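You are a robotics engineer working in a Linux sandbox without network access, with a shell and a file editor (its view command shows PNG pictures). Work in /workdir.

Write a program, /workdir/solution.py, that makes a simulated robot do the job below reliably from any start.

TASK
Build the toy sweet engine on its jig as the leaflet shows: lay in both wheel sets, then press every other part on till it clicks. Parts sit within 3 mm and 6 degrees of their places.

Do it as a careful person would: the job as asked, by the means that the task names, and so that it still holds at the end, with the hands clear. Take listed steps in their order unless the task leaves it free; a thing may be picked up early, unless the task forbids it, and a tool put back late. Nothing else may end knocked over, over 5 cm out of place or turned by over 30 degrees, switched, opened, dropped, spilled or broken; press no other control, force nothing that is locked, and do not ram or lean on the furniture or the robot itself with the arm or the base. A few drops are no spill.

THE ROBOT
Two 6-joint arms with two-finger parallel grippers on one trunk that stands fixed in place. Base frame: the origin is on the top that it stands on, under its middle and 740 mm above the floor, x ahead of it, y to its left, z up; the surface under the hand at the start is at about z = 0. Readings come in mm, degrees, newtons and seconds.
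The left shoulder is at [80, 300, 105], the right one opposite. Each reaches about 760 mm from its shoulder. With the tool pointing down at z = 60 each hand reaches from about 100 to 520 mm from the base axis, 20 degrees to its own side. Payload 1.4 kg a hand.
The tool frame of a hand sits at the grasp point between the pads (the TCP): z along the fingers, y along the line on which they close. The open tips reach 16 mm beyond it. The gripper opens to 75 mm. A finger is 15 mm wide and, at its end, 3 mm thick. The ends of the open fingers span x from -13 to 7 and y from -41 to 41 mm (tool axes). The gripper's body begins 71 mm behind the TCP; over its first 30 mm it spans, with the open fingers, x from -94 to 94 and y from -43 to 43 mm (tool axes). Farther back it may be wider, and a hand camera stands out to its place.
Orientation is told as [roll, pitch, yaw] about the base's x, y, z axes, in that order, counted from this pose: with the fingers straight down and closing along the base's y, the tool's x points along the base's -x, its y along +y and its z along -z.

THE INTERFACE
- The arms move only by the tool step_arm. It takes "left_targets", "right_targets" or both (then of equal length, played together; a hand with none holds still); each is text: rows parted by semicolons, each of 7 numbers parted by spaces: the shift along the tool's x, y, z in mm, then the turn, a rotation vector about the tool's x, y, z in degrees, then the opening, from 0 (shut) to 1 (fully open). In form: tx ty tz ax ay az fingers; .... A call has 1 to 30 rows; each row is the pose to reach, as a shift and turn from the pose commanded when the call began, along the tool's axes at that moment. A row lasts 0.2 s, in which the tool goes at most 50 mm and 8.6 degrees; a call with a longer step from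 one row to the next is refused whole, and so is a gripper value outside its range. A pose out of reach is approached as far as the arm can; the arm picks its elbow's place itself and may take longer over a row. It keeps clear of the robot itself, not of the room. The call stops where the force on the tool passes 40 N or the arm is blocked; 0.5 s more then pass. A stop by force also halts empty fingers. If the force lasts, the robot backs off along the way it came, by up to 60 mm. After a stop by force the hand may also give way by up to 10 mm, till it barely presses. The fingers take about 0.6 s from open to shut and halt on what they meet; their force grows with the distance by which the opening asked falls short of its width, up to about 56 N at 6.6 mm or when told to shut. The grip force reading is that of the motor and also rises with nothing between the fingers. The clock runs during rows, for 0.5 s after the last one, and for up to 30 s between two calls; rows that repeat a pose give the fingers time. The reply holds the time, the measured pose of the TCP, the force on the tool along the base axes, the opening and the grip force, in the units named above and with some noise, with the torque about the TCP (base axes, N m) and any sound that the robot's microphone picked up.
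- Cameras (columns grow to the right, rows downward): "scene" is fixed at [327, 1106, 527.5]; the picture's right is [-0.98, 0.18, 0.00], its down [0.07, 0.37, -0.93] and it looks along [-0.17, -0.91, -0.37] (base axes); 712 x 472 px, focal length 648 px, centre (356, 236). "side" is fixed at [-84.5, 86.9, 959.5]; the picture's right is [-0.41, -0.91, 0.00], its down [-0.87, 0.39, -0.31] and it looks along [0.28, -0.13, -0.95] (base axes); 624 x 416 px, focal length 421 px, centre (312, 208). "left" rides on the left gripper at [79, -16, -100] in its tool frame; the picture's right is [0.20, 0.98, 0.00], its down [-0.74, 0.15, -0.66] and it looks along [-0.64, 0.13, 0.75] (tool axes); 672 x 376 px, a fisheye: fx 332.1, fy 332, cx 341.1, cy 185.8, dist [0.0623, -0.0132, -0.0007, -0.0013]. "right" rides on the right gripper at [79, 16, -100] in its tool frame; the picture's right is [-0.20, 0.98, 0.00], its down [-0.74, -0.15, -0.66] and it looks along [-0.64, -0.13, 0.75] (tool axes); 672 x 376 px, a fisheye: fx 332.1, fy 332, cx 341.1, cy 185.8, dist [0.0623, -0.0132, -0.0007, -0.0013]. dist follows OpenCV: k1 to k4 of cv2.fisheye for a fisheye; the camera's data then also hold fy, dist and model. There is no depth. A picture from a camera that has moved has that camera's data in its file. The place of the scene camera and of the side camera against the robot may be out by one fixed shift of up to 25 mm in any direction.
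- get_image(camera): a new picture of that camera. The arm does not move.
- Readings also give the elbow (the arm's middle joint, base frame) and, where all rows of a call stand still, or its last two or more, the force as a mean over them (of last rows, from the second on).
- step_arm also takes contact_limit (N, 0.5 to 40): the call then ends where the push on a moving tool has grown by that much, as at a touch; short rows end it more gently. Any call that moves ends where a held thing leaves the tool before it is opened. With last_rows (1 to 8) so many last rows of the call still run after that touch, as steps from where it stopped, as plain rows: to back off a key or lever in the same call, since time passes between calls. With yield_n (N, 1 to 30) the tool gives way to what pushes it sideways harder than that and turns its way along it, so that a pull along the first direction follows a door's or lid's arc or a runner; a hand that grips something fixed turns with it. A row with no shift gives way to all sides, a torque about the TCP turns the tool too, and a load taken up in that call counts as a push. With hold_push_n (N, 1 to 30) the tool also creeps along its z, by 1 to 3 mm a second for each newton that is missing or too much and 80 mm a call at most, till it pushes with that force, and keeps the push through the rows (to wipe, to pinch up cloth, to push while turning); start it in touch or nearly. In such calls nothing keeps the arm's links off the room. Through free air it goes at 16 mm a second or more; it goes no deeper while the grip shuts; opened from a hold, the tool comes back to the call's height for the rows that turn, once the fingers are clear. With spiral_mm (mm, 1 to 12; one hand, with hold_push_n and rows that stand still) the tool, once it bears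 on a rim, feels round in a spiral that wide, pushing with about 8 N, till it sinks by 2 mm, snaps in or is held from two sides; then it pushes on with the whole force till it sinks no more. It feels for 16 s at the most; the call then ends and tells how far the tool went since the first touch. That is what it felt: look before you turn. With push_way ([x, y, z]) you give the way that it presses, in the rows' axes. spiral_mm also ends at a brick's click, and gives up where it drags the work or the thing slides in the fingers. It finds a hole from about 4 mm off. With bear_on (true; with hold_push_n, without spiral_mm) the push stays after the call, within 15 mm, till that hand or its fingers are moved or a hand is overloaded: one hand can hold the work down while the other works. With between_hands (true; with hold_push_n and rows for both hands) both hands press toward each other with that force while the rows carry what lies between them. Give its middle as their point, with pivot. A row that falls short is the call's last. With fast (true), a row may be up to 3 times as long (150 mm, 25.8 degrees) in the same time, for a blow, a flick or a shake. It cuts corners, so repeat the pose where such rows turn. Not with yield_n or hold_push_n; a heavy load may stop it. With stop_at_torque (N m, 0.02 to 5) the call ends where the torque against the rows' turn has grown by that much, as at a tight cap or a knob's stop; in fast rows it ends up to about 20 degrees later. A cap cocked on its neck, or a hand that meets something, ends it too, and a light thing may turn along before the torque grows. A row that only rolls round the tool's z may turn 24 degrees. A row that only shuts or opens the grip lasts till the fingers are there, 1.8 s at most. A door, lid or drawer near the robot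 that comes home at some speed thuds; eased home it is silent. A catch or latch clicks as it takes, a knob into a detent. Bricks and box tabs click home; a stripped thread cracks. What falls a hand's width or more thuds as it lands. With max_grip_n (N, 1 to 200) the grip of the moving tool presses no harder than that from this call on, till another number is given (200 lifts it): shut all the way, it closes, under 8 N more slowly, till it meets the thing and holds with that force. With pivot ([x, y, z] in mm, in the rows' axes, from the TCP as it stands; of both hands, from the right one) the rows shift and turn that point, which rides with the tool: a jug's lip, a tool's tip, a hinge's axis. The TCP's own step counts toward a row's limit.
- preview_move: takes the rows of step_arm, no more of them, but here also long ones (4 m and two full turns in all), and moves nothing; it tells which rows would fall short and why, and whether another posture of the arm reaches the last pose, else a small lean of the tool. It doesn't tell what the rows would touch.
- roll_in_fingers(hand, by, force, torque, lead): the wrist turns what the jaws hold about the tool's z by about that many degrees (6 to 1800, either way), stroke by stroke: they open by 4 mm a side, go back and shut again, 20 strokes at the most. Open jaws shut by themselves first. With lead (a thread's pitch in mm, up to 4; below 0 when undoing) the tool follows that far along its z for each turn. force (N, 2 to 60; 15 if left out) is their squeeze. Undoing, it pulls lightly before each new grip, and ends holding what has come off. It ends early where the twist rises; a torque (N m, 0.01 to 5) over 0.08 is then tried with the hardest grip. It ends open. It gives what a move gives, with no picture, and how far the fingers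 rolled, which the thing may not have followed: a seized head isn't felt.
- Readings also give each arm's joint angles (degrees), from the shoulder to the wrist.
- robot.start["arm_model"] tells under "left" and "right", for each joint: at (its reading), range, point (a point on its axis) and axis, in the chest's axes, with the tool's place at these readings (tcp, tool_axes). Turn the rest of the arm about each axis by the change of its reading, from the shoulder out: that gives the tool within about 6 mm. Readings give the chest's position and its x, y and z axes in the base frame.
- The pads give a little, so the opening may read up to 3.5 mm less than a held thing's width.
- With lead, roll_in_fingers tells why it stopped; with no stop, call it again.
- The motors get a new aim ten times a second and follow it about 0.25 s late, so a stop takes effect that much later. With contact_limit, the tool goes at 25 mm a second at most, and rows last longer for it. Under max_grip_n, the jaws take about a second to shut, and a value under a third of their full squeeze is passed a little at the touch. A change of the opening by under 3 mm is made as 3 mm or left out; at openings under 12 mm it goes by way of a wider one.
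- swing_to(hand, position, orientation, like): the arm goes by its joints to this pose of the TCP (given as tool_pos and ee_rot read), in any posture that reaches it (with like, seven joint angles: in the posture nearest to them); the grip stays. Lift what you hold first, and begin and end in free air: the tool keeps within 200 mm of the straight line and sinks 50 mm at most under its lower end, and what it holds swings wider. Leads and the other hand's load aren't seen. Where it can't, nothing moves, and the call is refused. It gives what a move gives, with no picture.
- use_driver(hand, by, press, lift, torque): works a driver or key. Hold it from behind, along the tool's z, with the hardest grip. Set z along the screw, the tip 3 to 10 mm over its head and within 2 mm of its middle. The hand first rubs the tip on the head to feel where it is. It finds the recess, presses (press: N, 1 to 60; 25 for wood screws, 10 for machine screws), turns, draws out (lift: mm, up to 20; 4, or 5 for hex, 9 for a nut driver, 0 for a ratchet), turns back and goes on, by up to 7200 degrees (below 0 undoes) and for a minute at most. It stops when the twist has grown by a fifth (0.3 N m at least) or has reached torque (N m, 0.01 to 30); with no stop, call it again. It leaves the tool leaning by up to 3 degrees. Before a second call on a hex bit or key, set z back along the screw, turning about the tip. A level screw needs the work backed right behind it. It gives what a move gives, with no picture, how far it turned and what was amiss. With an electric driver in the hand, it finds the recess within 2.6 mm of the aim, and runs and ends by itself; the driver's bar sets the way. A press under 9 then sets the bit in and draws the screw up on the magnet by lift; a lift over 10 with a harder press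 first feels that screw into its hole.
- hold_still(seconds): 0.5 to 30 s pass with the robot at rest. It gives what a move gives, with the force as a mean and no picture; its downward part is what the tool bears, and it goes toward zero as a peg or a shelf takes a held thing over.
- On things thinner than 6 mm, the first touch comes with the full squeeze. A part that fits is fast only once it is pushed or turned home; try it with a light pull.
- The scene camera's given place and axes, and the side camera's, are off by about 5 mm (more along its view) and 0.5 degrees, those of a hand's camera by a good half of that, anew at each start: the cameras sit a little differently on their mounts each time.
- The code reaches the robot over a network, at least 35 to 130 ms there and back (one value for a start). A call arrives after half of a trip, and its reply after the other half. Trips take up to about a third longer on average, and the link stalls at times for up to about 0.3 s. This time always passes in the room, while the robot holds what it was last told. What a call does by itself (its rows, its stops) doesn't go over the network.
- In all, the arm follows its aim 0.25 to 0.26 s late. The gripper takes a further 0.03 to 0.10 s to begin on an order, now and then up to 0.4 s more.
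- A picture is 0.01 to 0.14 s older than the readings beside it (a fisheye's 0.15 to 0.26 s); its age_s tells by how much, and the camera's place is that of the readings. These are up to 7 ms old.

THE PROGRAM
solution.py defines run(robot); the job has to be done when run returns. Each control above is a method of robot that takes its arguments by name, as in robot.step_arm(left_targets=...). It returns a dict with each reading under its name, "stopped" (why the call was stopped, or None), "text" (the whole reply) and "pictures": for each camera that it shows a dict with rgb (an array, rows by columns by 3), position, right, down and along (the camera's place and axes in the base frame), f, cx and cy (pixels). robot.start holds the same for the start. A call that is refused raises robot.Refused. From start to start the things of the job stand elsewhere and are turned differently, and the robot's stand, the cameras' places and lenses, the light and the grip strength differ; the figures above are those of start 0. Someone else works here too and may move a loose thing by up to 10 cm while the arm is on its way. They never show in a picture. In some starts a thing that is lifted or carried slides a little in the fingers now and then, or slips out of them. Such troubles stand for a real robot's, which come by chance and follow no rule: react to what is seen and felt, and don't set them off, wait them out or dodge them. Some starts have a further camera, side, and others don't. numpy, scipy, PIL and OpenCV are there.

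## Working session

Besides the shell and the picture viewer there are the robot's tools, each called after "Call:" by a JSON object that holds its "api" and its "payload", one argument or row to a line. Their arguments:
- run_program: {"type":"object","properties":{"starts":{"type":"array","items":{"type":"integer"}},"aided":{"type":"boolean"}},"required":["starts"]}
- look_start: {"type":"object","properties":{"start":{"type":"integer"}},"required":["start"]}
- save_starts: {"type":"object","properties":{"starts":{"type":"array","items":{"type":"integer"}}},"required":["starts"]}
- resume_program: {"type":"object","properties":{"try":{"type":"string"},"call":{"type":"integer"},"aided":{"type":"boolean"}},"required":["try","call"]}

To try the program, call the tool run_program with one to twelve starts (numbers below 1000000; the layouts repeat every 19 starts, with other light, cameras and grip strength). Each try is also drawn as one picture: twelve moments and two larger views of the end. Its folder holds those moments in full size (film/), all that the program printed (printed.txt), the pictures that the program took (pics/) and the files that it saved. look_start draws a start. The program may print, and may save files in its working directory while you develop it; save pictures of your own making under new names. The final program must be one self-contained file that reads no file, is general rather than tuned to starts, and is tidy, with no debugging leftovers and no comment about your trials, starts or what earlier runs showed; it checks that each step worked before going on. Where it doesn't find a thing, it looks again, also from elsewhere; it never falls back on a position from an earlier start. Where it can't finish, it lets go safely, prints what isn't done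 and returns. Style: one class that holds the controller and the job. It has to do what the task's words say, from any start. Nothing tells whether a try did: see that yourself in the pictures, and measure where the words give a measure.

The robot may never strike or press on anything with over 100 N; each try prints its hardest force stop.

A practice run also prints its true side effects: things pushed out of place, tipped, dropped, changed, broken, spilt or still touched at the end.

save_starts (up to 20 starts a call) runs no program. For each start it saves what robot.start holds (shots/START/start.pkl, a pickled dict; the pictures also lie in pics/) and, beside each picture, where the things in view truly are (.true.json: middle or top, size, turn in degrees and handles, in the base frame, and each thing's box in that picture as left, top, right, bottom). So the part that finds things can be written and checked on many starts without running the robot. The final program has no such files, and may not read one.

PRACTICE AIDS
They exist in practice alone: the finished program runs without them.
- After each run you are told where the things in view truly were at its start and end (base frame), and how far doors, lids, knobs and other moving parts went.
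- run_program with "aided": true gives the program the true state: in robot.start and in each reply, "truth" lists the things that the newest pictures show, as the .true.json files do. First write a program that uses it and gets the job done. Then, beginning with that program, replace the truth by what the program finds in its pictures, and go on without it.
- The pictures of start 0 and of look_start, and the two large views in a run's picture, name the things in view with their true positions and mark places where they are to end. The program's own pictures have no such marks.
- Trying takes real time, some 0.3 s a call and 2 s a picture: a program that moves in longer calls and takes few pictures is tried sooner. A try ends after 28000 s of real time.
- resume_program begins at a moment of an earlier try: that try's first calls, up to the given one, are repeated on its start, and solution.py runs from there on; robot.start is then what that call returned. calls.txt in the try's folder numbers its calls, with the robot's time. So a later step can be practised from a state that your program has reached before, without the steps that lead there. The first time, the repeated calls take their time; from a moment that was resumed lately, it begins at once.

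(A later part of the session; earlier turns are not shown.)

Call:
{"api": "run_program", "payload": {
  "starts": [200,201,202,203,204,205,206,207,208,209,210,211]
}}

```text
start 200: the program ran to its end; ended at 870 s after 658 calls; force stops 0; side effects: none; picture: runs/027_start200/film.png
truly, at the start (base frame, mm): wheel set middle [339.0, 29.0, 14.0], turned -75.0 degrees; wheel set middle [315.0, 151.0, 14.0], turned -68.0 degrees; engine deck middle [123.0, -108.0, 8.0], turned -115.0 degrees; sweet-filled boiler middle [332.0, -126.0, 15.0], turned -178.0 degrees; engine cab middle [254.0, -176.0, 16.0], turned 52.0 degrees; cab roof middle [231.0, -377.0, 7.0], turned -119.0 degrees; coal bunker middle [408.0, -144.0, 11.0], turned 94.0 degrees; engine chimney middle [375.0, -52.0, 9.0], turned 116.0 degrees; steam dome middle [399.0, 206.0, 8.0], turned -153.0 degrees; hopper lid middle [399.0, 320.0, 15.0], turned -83.0 degrees; filling nozzle middle [372.0, 432.0, 20.0], turned -83.0 degrees; straw magazine middle [260.0, 262.0, 32.0], turned 7.0 degrees; filling nozzle middle [326.0, 426.0, 20.0], turned -83.0 degrees; spill pan middle [261.0, 338.0, 9.0], turned 7.0 degrees; filling nozzle middle [281.0, 421.0, 20.0], turned -83.0 degrees; nozzle drying block middle [281.0, 421.0, 12.0], turned 7.0 degrees
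truly, at the end (base frame, mm): wheel set middle [244.0, 28.0, 21.0], turned -82.0 degrees; wheel set middle [254.0, -51.0, 21.0], turned -83.0 degrees; engine deck middle [249.0, -12.0, 36.0], turned -83.0 degrees; sweet-filled boiler middle [245.0, 19.0, 60.0], turned -83.0 degrees; engine cab middle [252.0, -37.0, 63.0], turned -82.0 degrees; cab roof middle [252.0, -36.0, 90.0], turned -82.0 degrees; coal bunker middle [256.0, -67.0, 51.0], turned -83.0 degrees; engine chimney middle [242.0, 40.0, 90.0], turned -36.0 degrees; steam dome middle [246.0, 8.0, 86.0], turned 117.0 degrees; filling nozzle middle [235.0, 415.0, 20.0], turned -83.0 degrees; filling nozzle middle [189.0, 409.0, 20.0], turned -83.0 degrees; filling nozzle middle [281.0, 421.0, 20.0], turned -83.0 degrees; straw magazine middle [260.0, 262.0, 32.0], turned 7.0 degrees; filling nozzle middle [326.0, 426.0, 20.0], turned -83.0 degrees; spill pan middle [261.0, 338.0, 9.0], turned 7.0 degrees; nozzle drying block middle [281.0, 421.0, 12.0], turned 7.0 degrees
The engine is built.

start 201: the program ran to its end; ended at 924 s after 685 calls; force stops 0; side effects: none; picture: runs/027_start201/film.png
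truly, at the start (base frame, mm): wheel set middle [157.0, 149.0, 14.0], turned -123.0 degrees; wheel set middle [295.0, 178.0, 14.0], turned -80.0 degrees; engine deck middle [271.0, -169.0, 8.0], turned -4.0 degrees; sweet-filled boiler middle [22.0, -123.0, 15.0], turned 141.0 degrees; engine cab middle [104.0, 35.0, 16.0], turned 74.0 degrees; cab roof middle [333.0, -258.0, 7.0], turned 121.0 degrees; coal bunker middle [257.0, -229.0, 11.0], turned -50.0 degrees; engine chimney middle [237.0, -336.0, 9.0], turned 121.0 degrees; steam dome middle [137.0, -91.0, 8.0], turned 72.0 degrees; spill pan middle [369.0, 312.0, 9.0], turned -10.0 degrees; straw magazine middle [347.0, 240.0, 32.0], turned -10.0 degrees; filling nozzle middle [412.0, 386.0, 20.0], turned -100.0 degrees; filling nozzle middle [367.0, 394.0, 20.0], turned -100.0 degrees; nozzle drying block middle [412.0, 386.0, 12.0], turned -10.0 degrees; hopper lid middle [497.0, 255.0, 15.0], turned -100.0 degrees; filling nozzle middle [503.0, 371.0, 20.0], turned -100.0 degrees
truly, at the end (base frame, mm): wheel set middle [265.0, 22.0, 21.0], turned 80.0 degrees; wheel set middle [250.0, -57.0, 21.0], turned -100.0 degrees; engine deck middle [257.0, -18.0, 36.0], turned -100.0 degrees; sweet-filled boiler middle [262.0, 12.0, 60.0], turned -100.0 degrees; engine cab middle [253.0, -43.0, 63.0], turned 81.0 degrees; cab roof middle [253.0, -43.0, 90.0], turned 81.0 degrees; coal bunker middle [247.0, -73.0, 51.0], turned 81.0 degrees; engine chimney middle [266.0, 33.0, 90.0], turned -70.0 degrees; steam dome middle [260.0, 1.0, 86.0], turned 116.0 degrees; straw magazine middle [347.0, 240.0, 32.0], turned -10.0 degrees; spill pan middle [369.0, 312.0, 9.0], turned -10.0 degrees; nozzle drying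 block middle [412.0, 386.0, 12.0], turned -10.0 degrees; hopper lid middle [497.0, 255.0, 15.0], turned -100.0 degrees; leaflet middle [526.0, -107.0, 133.0], turned -99.0 degrees; engine chassis middle [258.0, -11.0, 24.0], turned -100.0 degrees
front wheels: it lies otherwise than planned
The engine is built.

start 202: the program ran to its end; ended at 1013 s after 719 calls; force stops 0; side effects: none; picture: runs/027_start202/film.png
truly, at the start (base frame, mm): wheel set middle [189.0, 221.0, 14.0], turned -83.0 degrees; wheel set middle [371.0, 170.0, 14.0], turned -63.0 degrees; engine deck middle [326.0, -51.0, 8.0], turned -65.0 degrees; sweet-filled boiler middle [133.0, -54.0, 15.0], turned 152.0 degrees; engine cab middle [183.0, -193.0, 16.0], turned -163.0 degrees; cab roof middle [84.0, -141.0, 7.0], turned -146.0 degrees; coal bunker middle [178.0, 166.0, 11.0], turned -16.0 degrees; engine chimney middle [302.0, 176.0, 9.0], turned 11.0 degrees; steam dome middle [372.0, 92.0, 8.0], turned -88.0 degrees; straw magazine middle [331.0, 285.0, 32.0], turned -11.0 degrees; spill pan middle [355.0, 357.0, 9.0], turned -11.0 degrees; hopper lid middle [481.0, 297.0, 15.0], turned -101.0 degrees; filling nozzle middle [445.0, 421.0, 20.0], turned -101.0 degrees; filling nozzle middle [400.0, 430.0, 20.0], turned -101.0 degrees; nozzle drying block middle [400.0, 430.0, 12.0], turned -11.0 degrees; filling nozzle middle [355.0, 438.0, 20.0], turned -101.0 degrees
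truly, at the end (base frame, mm): wheel set middle [243.0, 69.0, 21.0], turned -100.0 degrees; wheel set middle [229.0, -10.0, 21.0], turned -101.0 degrees; engine deck middle [236.0, 29.0, 36.0], turned -100.0 degrees; sweet-filled boiler middle [241.0, 59.0, 60.0], turned -100.0 degrees; engine cab middle [231.0, 4.0, 63.0], turned 80.0 degrees; cab roof middle [231.0, 4.0, 90.0], turned -100.0 degrees; coal bunker middle [225.0, -26.0, 51.0], turned -100.0 degrees; engine chimney middle [245.0, 80.0, 90.0], turned 65.0 degrees; steam dome middle [239.0, 48.0, 86.0], turned -76.0 degrees; filling nozzle middle [310.0, 447.0, 20.0], turned -101.0 degrees; straw magazine middle [331.0, 285.0, 32.0], turned -11.0 degrees; filling nozzle middle [355.0, 438.0, 20.0], turned -101.0 degrees; spill pan middle [355.0, 357.0, 9.0], turned -11.0 degrees; filling nozzle middle [400.0, 430.0, 20.0], turned -101.0 degrees; nozzle drying block middle [400.0, 430.0, 12.0], turned -11.0 degrees; filling nozzle middle [445.0, 421.0, 20.0], turned -101.0 degrees
cab: it lies otherwise than planned
The engine is built.

start 203: the program ran to its end; ended at 1022 s after 733 calls; force stops 0; side effects: none; picture: runs/027_start203/film.png
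truly, at the start (base frame, mm): wheel set middle [139.0, -97.0, 14.0], turned -62.0 degrees; wheel set middle [193.0, -4.0, 14.0], turned -48.0 degrees; engine deck middle [329.0, 63.0, 8.0], turned 9.0 degrees; sweet-filled boiler middle [400.0, -415.0, 15.0], turned -92.0 degrees; engine cab middle [108.0, -454.0, 16.0], turned -92.0 degrees; cab roof middle [198.0, -277.0, 7.0], turned 177.0 degrees; coal bunker middle [317.0, -316.0, 11.0], turned 119.0 degrees; engine chimney middle [391.0, -215.0, 9.0], turned -67.0 degrees; steam dome middle [139.0, -214.0, 8.0], turned -37.0 degrees; filling nozzle middle [394.0, 284.0, 20.0], turned -82.0 degrees; filling nozzle middle [348.0, 278.0, 20.0], turned -82.0 degrees; filling nozzle middle [303.0, 271.0, 20.0], turned -82.0 degrees; leaflet middle [524.0, -228.0, 133.0], turned -82.0 degrees; nozzle drying block middle [303.0, 271.0, 12.0], turned 8.0 degrees; hopper lid middle [423.0, 172.0, 15.0], turned -82.0 degrees; filling nozzle middle [257.0, 265.0, 20.0], turned -82.0 degrees
truly, at the end (base frame, mm): wheel set middle [272.0, -122.0, 21.0], turned -83.0 degrees; wheel set middle [283.0, -202.0, 21.0], turned -81.0 degrees; engine deck middle [278.0, -161.0, 36.0], turned -82.0 degrees; sweet-filled boiler middle [274.0, -131.0, 60.0], turned -82.0 degrees; engine cab middle [282.0, -186.0, 63.0], turned -82.0 degrees; cab roof middle [282.0, -186.0, 90.0], turned -82.0 degrees; coal bunker middle [286.0, -217.0, 51.0], turned 99.0 degrees; engine chimney middle [271.0, -110.0, 90.0], turned -21.0 degrees; steam dome middle [275.0, -141.0, 86.0], turned 47.0 degrees; filling nozzle middle [257.0, 265.0, 20.0], turned -82.0 degrees; filling nozzle middle [212.0, 258.0, 20.0], turned -82.0 degrees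; filling nozzle middle [303.0, 271.0, 20.0], turned -82.0 degrees; filling nozzle middle [348.0, 278.0, 20.0], turned -82.0 degrees; nozzle drying block middle [303.0, 271.0, 12.0], turned 8.0 degrees; filling nozzle middle [394.0, 284.0, 20.0], turned -82.0 degrees; powder stirrer middle [366.0, 452.0, 12.0], turned -82.0 degrees
The engine is built.

start 204: the program ran to its end; ended at 1503 s after 1193 calls; force stops 0; side effects: none; picture: runs/027_start204/film.png
truly, at the start (base frame, mm): wheel set middle [127.0, 163.0, 14.0], turned -85.0 degrees; wheel set middle [266.0, 196.0, 14.0], turned -72.0 degrees; engine deck middle [353.0, 52.0, 8.0], turned 85.0 degrees; sweet-filled boiler middle [110.0, -7.0, 15.0], turned -52.0 degrees; engine cab middle [241.0, -324.0, 16.0], turned 164.0 degrees; cab roof middle [244.0, -229.0, 7.0], turned 102.0 degrees; coal bunker middle [51.0, -128.0, 11.0], turned -11.0 degrees; engine chimney middle [130.0, -165.0, 9.0], turned 2.0 degrees; steam dome middle [369.0, 189.0, 8.0], turned 144.0 degrees; hopper lid middle [418.0, 318.0, 15.0], turned -90.0 degrees; straw magazine middle [273.0, 278.0, 32.0], turned 0.0 degrees; filling nozzle middle [405.0, 433.0, 20.0], turned -90.0 degrees; spill pan middle [283.0, 353.0, 9.0], turned 0.0 degrees; filling nozzle middle [359.0, 433.0, 20.0], turned -90.0 degrees; filling nozzle middle [313.0, 433.0, 20.0], turned -90.0 degrees; nozzle drying block middle [313.0, 433.0, 12.0], turned 0.0 degrees
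truly, at the end (base frame, mm): wheel set middle [229.0, 47.0, 21.0], turned -89.0 degrees; wheel set middle [230.0, -33.0, 21.0], turned 90.0 degrees; engine deck middle [229.0, 8.0, 36.0], turned -89.0 degrees; sweet-filled boiler middle [228.0, 39.0, 60.0], turned -88.0 degrees; engine cab middle [230.0, -17.0, 63.0], turned -89.0 degrees; cab roof middle [230.0, -17.0, 90.0], turned 91.0 degrees; coal bunker middle [230.0, -48.0, 51.0], turned 91.0 degrees; engine chimney middle [228.0, 60.0, 90.0], turned -166.0 degrees; steam dome middle [228.0, 28.0, 86.0], turned 81.0 degrees; filling nozzle middle [221.0, 433.0, 20.0], turned -90.0 degrees; filling nozzle middle [267.0, 433.0, 20.0], turned -90.0 degrees; straw magazine middle [273.0, 278.0, 32.0], turned 0.0 degrees; filling nozzle middle [313.0, 433.0, 20.0], turned -90.0 degrees; spill pan middle [283.0, 353.0, 9.0], turned 0.0 degrees; nozzle drying block middle [313.0, 433.0, 12.0], turned 0.0 degrees; filling nozzle middle [359.0, 433.0, 20.0], turned -90.0 degrees
rear wheels: it lies otherwise than planned
deck: it does not go home
deck: it does not go home
bunker: it is not where it was
dome: it lies otherwise than planned
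The engine is built.

start 205: the program ran to its end; ended at 919 s after 695 calls; force stops 0; side effects: none; picture: runs/027_start205/film.png
truly, at the start (base frame, mm): wheel set middle [363.0, 189.0, 14.0], turned -106.0 degrees; wheel set middle [258.0, 286.0, 14.0], turned -101.0 degrees; engine deck middle [108.0, 118.0, 8.0], turned 171.0 degrees; sweet-filled boiler middle [303.0, -115.0, 15.0], turned -174.0 degrees; engine cab middle [358.0, -38.0, 16.0], turned -143.0 degrees; cab roof middle [202.0, -19.0, 7.0], turned -75.0 degrees; coal bunker middle [363.0, 41.0, 11.0], turned -97.0 degrees; engine chimney middle [155.0, -145.0, 9.0], turned -42.0 degrees; steam dome middle [292.0, -38.0, 8.0], turned -127.0 degrees; straw magazine middle [284.0, 416.0, 32.0], turned 2.0 degrees; hopper lid middle [428.0, 460.0, 15.0], turned -88.0 degrees; engine chassis middle [247.0, 152.0, 24.0], turned -88.0 degrees; spill pan middle [292.0, 491.0, 9.0], turned 2.0 degrees; leaflet middle [558.0, 53.0, 133.0], turned -82.0 degrees; filling nozzle middle [412.0, 575.0, 20.0], turned -88.0 degrees; filling nozzle middle [366.0, 573.0, 20.0], turned -88.0 degrees
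truly, at the end (base frame, mm): wheel set middle [246.0, 186.0, 21.0], turned -87.0 degrees; wheel set middle [249.0, 105.0, 21.0], turned 92.0 degrees; engine deck middle [247.0, 145.0, 36.0], turned -88.0 degrees; sweet-filled boiler middle [246.0, 176.0, 60.0], turned -88.0 degrees; engine cab middle [248.0, 120.0, 63.0], turned -87.0 degrees; cab roof middle [248.0, 120.0, 90.0], turned -88.0 degrees; coal bunker middle [249.0, 89.0, 51.0], turned -88.0 degrees; engine chimney middle [245.0, 197.0, 90.0], turned 113.0 degrees; steam dome middle [246.0, 165.0, 86.0], turned 106.0 degrees; straw magazine middle [284.0, 416.0, 32.0], turned 2.0 degrees; spill pan middle [292.0, 491.0, 9.0], turned 2.0 degrees; engine chassis middle [246.0, 152.0, 24.0], turned -88.0 degrees; hopper lid middle [428.0, 460.0, 15.0], turned -88.0 degrees
bunker: it lies otherwise than planned
dome: it lies otherwise than planned
The engine is built.

start 206: the program ran to its end; ended at 1165 s after 821 calls; force stops 0; side effects: none; picture: runs/027_start206/film.png
truly, at the start (base frame, mm): wheel set middle [191.0, 198.0, 14.0], turned -115.0 degrees; wheel set middle [331.0, 191.0, 14.0], turned -92.0 degrees; engine deck middle [388.0, 48.0, 8.0], turned -86.0 degrees; sweet-filled boiler middle [107.0, -48.0, 15.0], turned -16.0 degrees; engine cab middle [216.0, -150.0, 16.0], turned -72.0 degrees; cab roof middle [120.0, -180.0, 7.0], turned 49.0 degrees; coal bunker middle [372.0, -137.0, 11.0], turned -55.0 degrees; engine chimney middle [320.0, -74.0, 9.0], turned -46.0 degrees; steam dome middle [270.0, 183.0, 8.0], turned -96.0 degrees; hopper lid middle [404.0, 357.0, 15.0], turned -88.0 degrees; straw magazine middle [261.0, 311.0, 32.0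], turned 2.0 degrees; spill pan middle [267.0, 386.0, 9.0], turned 2.0 degrees; filling nozzle middle [386.0, 471.0, 20.0], turned -88.0 degrees; filling nozzle middle [340.0, 469.0, 20.0], turned -88.0 degrees; filling nozzle middle [294.0, 467.0, 20.0], turned -88.0 degrees; nozzle drying block middle [294.0, 467.0, 12.0], turned 2.0 degrees
truly, at the end (base frame, mm): wheel set middle [230.0, 0.0, 21.0], turned -88.0 degrees; wheel set middle [226.0, 80.0, 21.0], turned 93.0 degrees; engine deck middle [227.0, 39.0, 36.0], turned -87.0 degrees; sweet-filled boiler middle [225.0, 70.0, 60.0], turned -88.0 degrees; engine cab middle [228.0, 14.0, 63.0], turned -87.0 degrees; cab roof middle [228.0, 14.0, 90.0], turned 93.0 degrees; coal bunker middle [230.0, -17.0, 51.0], turned -86.0 degrees; engine chimney middle [225.0, 91.0, 90.0], turned 142.0 degrees; steam dome middle [226.0, 59.0, 86.0], turned 88.0 degrees; straw magazine middle [261.0, 311.0, 32.0], turned 2.0 degrees; filling nozzle middle [248.0, 465.0, 20.0], turned -88.0 degrees; spill pan middle [267.0, 386.0, 9.0], turned 2.0 degrees; filling nozzle middle [294.0, 467.0, 20.0], turned -88.0 degrees; nozzle drying block middle [294.0, 467.0, 12.0], turned 2.0 degrees; hopper lid middle [404.0, 357.0, 15.0], turned -88.0 degrees; engine chassis middle [227.0, 46.0, 24.0], turned -87.0 degrees
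roof: the way there is barred
roof: the arm is held up
The engine is built.

start 207: the program ran to its end; ended at 1030 s after 766 calls; force stops 0; side effects: none; picture: runs/027_start207/film.png
truly, at the start (base frame, mm): wheel set middle [138.0, 144.0, 14.0], turned -106.0 degrees; wheel set middle [198.0, 249.0, 14.0], turned -100.0 degrees; engine deck middle [318.0, 22.0, 8.0], turned -89.0 degrees; sweet-filled boiler middle [216.0, -295.0, 15.0], turned 68.0 degrees; engine cab middle [377.0, 78.0, 16.0], turned 97.0 degrees; cab roof middle [277.0, -127.0, 7.0], turned 13.0 degrees; coal bunker middle [356.0, -146.0, 11.0], turned -38.0 degrees; engine chimney middle [304.0, -213.0, 9.0], turned 140.0 degrees; steam dome middle [309.0, 180.0, 8.0], turned 6.0 degrees; hopper lid middle [387.0, 365.0, 15.0], turned -84.0 degrees; straw magazine middle [247.0, 310.0, 32.0], turned 6.0 degrees; spill pan middle [250.0, 386.0, 9.0], turned 6.0 degrees; filling nozzle middle [363.0, 478.0, 20.0], turned -84.0 degrees; filling nozzle middle [317.0, 473.0, 20.0], turned -84.0 degrees; filling nozzle middle [271.0, 469.0, 20.0], turned -84.0 degrees; nozzle drying block middle [271.0, 469.0, 12.0], turned 6.0 degrees
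truly, at the end (base frame, mm): wheel set middle [224.0, 78.0, 21.0], turned -84.0 degrees; wheel set middle [233.0, -2.0, 21.0], turned 95.0 degrees; engine deck middle [229.0, 38.0, 36.0], turned -84.0 degrees; sweet-filled boiler middle [226.0, 68.0, 60.0], turned -84.0 degrees; engine cab middle [232.0, 13.0, 63.0], turned 97.0 degrees; cab roof middle [232.0, 13.0, 90.0], turned 97.0 degrees; coal bunker middle [235.0, -18.0, 51.0], turned -83.0 degrees; engine chimney middle [224.0, 89.0, 90.0], turned -8.0 degrees; steam dome middle [227.0, 58.0, 86.0], turned -17.0 degrees; straw magazine middle [247.0, 310.0, 32.0], turned 6.0 degrees; spill pan middle [250.0, 386.0, 9.0], turned 6.0 degrees; filling nozzle middle [180.0, 460.0, 20.0], turned -84.0 degrees; nozzle drying block middle [271.0, 469.0, 12.0], turned 6.0 degrees; hopper lid middle [387.0, 365.0, 15.0], turned -84.0 degrees; engine chassis middle [228.0, 45.0, 24.0], turned -84.0 degrees; powder stirrer middle [342.0, 647.0, 12.0], turned -84.0 degrees
bunker: it has left the fingers
The engine is built.

start 208: the program ran to its end; ended at 1380 s after 1067 calls; force stops 0; side effects: none; picture: runs/027_start208/film.png
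truly, at the start (base frame, mm): wheel set middle [121.0, 161.0, 14.0], turned -74.0 degrees; wheel set middle [275.0, 197.0, 14.0], turned -86.0 degrees; engine deck middle [380.0, -36.0, 8.0], turned 120.0 degrees; sweet-filled boiler middle [116.0, 55.0, 15.0], turned 9.0 degrees; engine cab middle [181.0, -127.0, 16.0], turned -24.0 degrees; cab roof middle [328.0, -194.0, 7.0], turned 12.0 degrees; coal bunker middle [396.0, 133.0, 11.0], turned 171.0 degrees; engine chimney middle [311.0, 88.0, 9.0], turned 149.0 degrees; steam dome middle [271.0, -232.0, 8.0], turned -159.0 degrees; hopper lid middle [422.0, 369.0, 15.0], turned -86.0 degrees; straw magazine middle [280.0, 319.0, 32.0], turned 4.0 degrees; spill pan middle [285.0, 395.0, 9.0], turned 4.0 degrees; filling nozzle middle [401.0, 483.0, 20.0], turned -86.0 degrees; filling nozzle middle [355.0, 480.0, 20.0], turned -86.0 degrees; filling nozzle middle [309.0, 477.0, 20.0], turned -86.0 degrees; nozzle drying block middle [309.0, 477.0, 12.0], turned 4.0 degrees
truly, at the end (base frame, mm): wheel set middle [251.0, 86.0, 21.0], turned -86.0 degrees; wheel set middle [257.0, 7.0, 21.0], turned -86.0 degrees; engine deck middle [253.0, 47.0, 36.0], turned -86.0 degrees; sweet-filled boiler middle [251.0, 77.0, 60.0], turned -86.0 degrees; engine cab middle [255.0, 22.0, 63.0], turned -86.0 degrees; cab roof middle [255.0, 22.0, 90.0], turned 95.0 degrees; coal bunker middle [257.0, -9.0, 51.0], turned 95.0 degrees; engine chimney middle [249.0, 98.0, 90.0], turned -143.0 degrees; steam dome middle [252.0, 67.0, 86.0], turned -58.0 degrees; straw magazine middle [280.0, 319.0, 32.0], turned 4.0 degrees; spill pan middle [285.0, 395.0, 9.0], turned 4.0 degrees; nozzle drying block middle [309.0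, 477.0, 12.0], turned 4.0 degrees; filling nozzle middle [355.0, 480.0, 20.0], turned -86.0 degrees; filling nozzle middle [401.0, 483.0, 20.0], turned -86.0 degrees; hopper lid middle [422.0, 369.0, 15.0], turned -86.0 degrees; engine chassis middle [253.0, 54.0, 24.0], turned -86.0 degrees
roof: it lies otherwise than planned
The engine is built.

start 209: the program ran to its end; ended at 1053 s after 832 calls; force stops 0; side effects: none; picture: runs/027_start209/film.png
truly, at the start (base frame, mm): wheel set middle [170.0, 264.0, 14.0], turned -50.0 degrees; wheel set middle [294.0, 253.0, 14.0], turned -99.0 degrees; engine deck middle [365.0, -13.0, 8.0], turned -77.0 degrees; sweet-filled boiler middle [365.0, 306.0, 15.0], turned -95.0 degrees; engine cab middle [215.0, -221.0, 16.0], turned 148.0 degrees; cab roof middle [368.0, -257.0, 7.0], turned 53.0 degrees; coal bunker middle [182.0, -45.0, 11.0], turned -162.0 degrees; engine chimney middle [109.0, 126.0, 9.0], turned -109.0 degrees; steam dome middle [175.0, 195.0, 8.0], turned -46.0 degrees; hopper lid middle [356.0, 415.0, 15.0], turned -78.0 degrees; straw magazine middle [223.0, 346.0, 32.0], turned 12.0 degrees; spill pan middle [217.0, 422.0, 9.0], turned 12.0 degrees; filling nozzle middle [320.0, 525.0, 20.0], turned -78.0 degrees; filling nozzle middle [275.0, 516.0, 20.0], turned -78.0 degrees; filling nozzle middle [230.0, 506.0, 20.0], turned -78.0 degrees; engine chassis middle [234.0, 80.0, 24.0], turned -78.0 degrees
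truly, at the end (base frame, mm): wheel set middle [226.0, 113.0, 21.0], turned -78.0 degrees; wheel set middle [244.0, 34.0, 21.0], turned -78.0 degrees; engine deck middle [235.0, 73.0, 36.0], turned -78.0 degrees; sweet-filled boiler middle [228.0, 103.0, 60.0], turned -78.0 degrees; engine cab middle [240.0, 48.0, 63.0], turned -77.0 degrees; cab roof middle [240.0, 48.0, 90.0], turned 103.0 degrees; coal bunker middle [247.0, 18.0, 51.0], turned -78.0 degrees; engine chimney middle [224.0, 124.0, 90.0], turned 170.0 degrees; steam dome middle [231.0, 92.0, 86.0], turned 62.0 degrees; straw magazine middle [223.0, 346.0, 32.0], turned 12.0 degrees; spill pan middle [217.0, 422.0, 9.0], turned 12.0 degrees; filling nozzle middle [230.0, 506.0, 20.0], turned -78.0 degrees; filling nozzle middle [185.0, 496.0, 20.0], turned -78.0 degrees; hopper lid middle [356.0, 415.0, 15.0], turned -78.0 degrees; filling nozzle middle [275.0, 516.0, 20.0], turned -78.0 degrees; filling nozzle middle [140.0, 487.0, 20.0], turned -78.0 degrees
front wheels: the way there is barred
front wheels: the way there is barred
front wheels: the way there is barred
The engine is built.

start 210: the program ran to its end; ended at 1021 s after 756 calls; force stops 0; side effects: none; picture: runs/027_start210/film.png
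truly, at the start (base frame, mm): wheel set middle [122.0, 94.0, 14.0], turned -59.0 degrees; wheel set middle [376.0, 29.0, 14.0], turned -114.0 degrees; engine deck middle [383.0, -88.0, 8.0], turned -111.0 degrees; sweet-filled boiler middle [480.0, -247.0, 15.0], turned -145.0 degrees; engine cab middle [99.0, 18.0, 16.0], turned 70.0 degrees; cab roof middle [156.0, -66.0, 7.0], turned -144.0 degrees; coal bunker middle [278.0, -229.0, 11.0], turned 41.0 degrees; engine chimney middle [157.0, -159.0, 9.0], turned -125.0 degrees; steam dome middle [308.0, -155.0, 8.0], turned -1.0 degrees; hopper lid middle [396.0, 315.0, 15.0], turned -79.0 degrees; filling nozzle middle [362.0, 426.0, 20.0], turned -79.0 degrees; straw magazine middle [261.0, 249.0, 32.0], turned 11.0 degrees; filling nozzle middle [317.0, 417.0, 20.0], turned -79.0 degrees; spill pan middle [257.0, 324.0, 9.0], turned 11.0 degrees; filling nozzle middle [271.0, 409.0, 20.0], turned -79.0 degrees; nozzle drying block middle [271.0, 409.0, 12.0], turned 11.0 degrees
truly, at the end (base frame, mm): wheel set middle [259.0, 15.0, 21.0], turned -79.0 degrees; wheel set middle [275.0, -63.0, 21.0], turned -80.0 degrees; engine deck middle [266.0, -25.0, 36.0], turned -79.0 degrees; sweet-filled boiler middle [260.0, 6.0, 60.0], turned -79.0 degrees; engine cab middle [271.0, -49.0, 63.0], turned 102.0 degrees; cab roof middle [271.0, -49.0, 90.0], turned 103.0 degrees; coal bunker middle [277.0, -79.0, 51.0], turned -79.0 degrees; engine chimney middle [256.0, 26.0, 90.0], turned 1.0 degrees; steam dome middle [262.0, -5.0, 86.0], turned -100.0 degrees; filling nozzle middle [226.0, 400.0, 20.0], turned -79.0 degrees; filling nozzle middle [271.0, 409.0, 20.0], turned -79.0 degrees; filling nozzle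 middle [181.0, 392.0, 20.0], turned -79.0 degrees; filling nozzle middle [317.0, 417.0, 20.0], turned -79.0 degrees; spill pan middle [257.0, 324.0, 9.0], turned 11.0 degrees; straw magazine middle [261.0, 249.0, 32.0], turned 11.0 degrees; nozzle drying block middle [271.0, 409.0, 12.0], turned 11.0 degrees
cab: it lies otherwise than planned
roof: it lies otherwise than planned
The engine is built.

start 211: the program ran to its end; ended at 939 s after 687 calls; force stops 0; side effects: none; picture: runs/027_start211/film.png
truly, at the start (base frame, mm): wheel set middle [159.0, 190.0, 14.0], turned -93.0 degrees; wheel set middle [285.0, 221.0, 14.0], turned -91.0 degrees; engine deck middle [389.0, -10.0, 8.0], turned -75.0 degrees; sweet-filled boiler middle [385.0, -175.0, 15.0], turned 121.0 degrees; engine cab middle [170.0, -148.0, 16.0], turned 80.0 degrees; cab roof middle [256.0, -206.0, 7.0], turned -111.0 degrees; coal bunker middle [397.0, 94.0, 11.0], turned -174.0 degrees; engine chimney middle [163.0, 97.0, 9.0], turned -116.0 degrees; steam dome middle [291.0, -149.0, 8.0], turned 0.0 degrees; hopper lid middle [414.0, 340.0, 15.0], turned -89.0 degrees; straw magazine middle [269.0, 298.0, 32.0], turned 1.0 degrees; spill pan middle [278.0, 373.0, 9.0], turned 1.0 degrees; filling nozzle middle [399.0, 454.0, 20.0], turned -89.0 degrees; filling nozzle middle [353.0, 454.0, 20.0], turned -89.0 degrees; filling nozzle middle [307.0, 453.0, 20.0], turned -89.0 degrees; nozzle drying block middle [307.0, 453.0, 12.0], turned 1.0 degrees
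truly, at the end (base frame, mm): wheel set middle [226.0, 68.0, 21.0], turned -89.0 degrees; wheel set middle [228.0, -12.0, 21.0], turned -89.0 degrees; engine deck middle [228.0, 27.0, 36.0], turned -89.0 degrees; sweet-filled boiler middle [227.0, 58.0, 60.0], turned -89.0 degrees; engine cab middle [228.0, 2.0, 63.0], turned 92.0 degrees; cab roof middle [228.0, 2.0, 90.0], turned -89.0 degrees; coal bunker middle [228.0, -29.0, 51.0], turned 90.0 degrees; engine chimney middle [227.0, 79.0, 90.0], turned 31.0 degrees; steam dome middle [227.0, 47.0, 86.0], turned -40.0 degrees; straw magazine middle [269.0, 298.0, 32.0], turned 1.0 degrees; filling nozzle middle [261.0, 453.0, 20.0], turned -89.0 degrees; filling nozzle middle [215.0, 452.0, 20.0], turned -89.0 degrees; spill pan middle [278.0, 373.0, 9.0], turned 1.0 degrees; filling nozzle middle [307.0, 453.0, 20.0], turned -89.0 degrees; nozzle drying block middle [307.0, 453.0, 12.0], turned 1.0 degrees; hopper lid middle [414.0, 340.0, 15.0], turned -89.0 degrees
rear wheels: it lies otherwise than planned
The engine is built.
```

```bash
cd /workdir && cmp solution.py core.py && cmp solution.py tmp/sol_v9.py && echo same && wc -l solution.py && python -m py_compile solution.py && grep -nE "open\(|pickle|truth|imwrite|np\.load|np\.save" solution.py; ls runs | tail -15
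```

```text
same
1846 solution.py
026_start5
026_start6
026_start8
027_start200
027_start201
027_start202
027_start203
027_start204
027_start205
027_start206
027_start207
027_start208
027_start209
027_start210
027_start211
```

View /workdir/runs/027_start207/film.png

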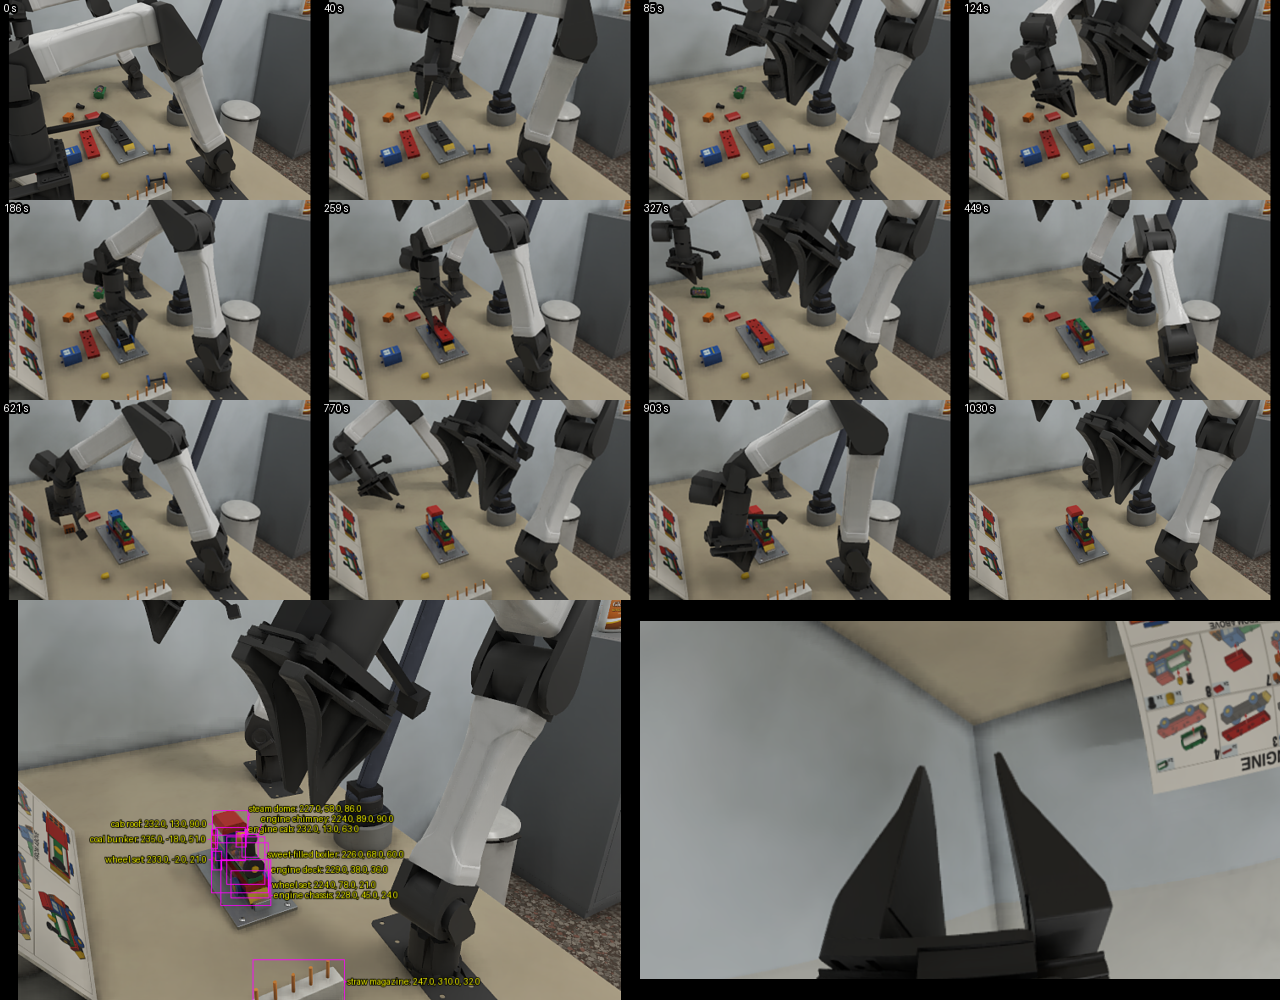

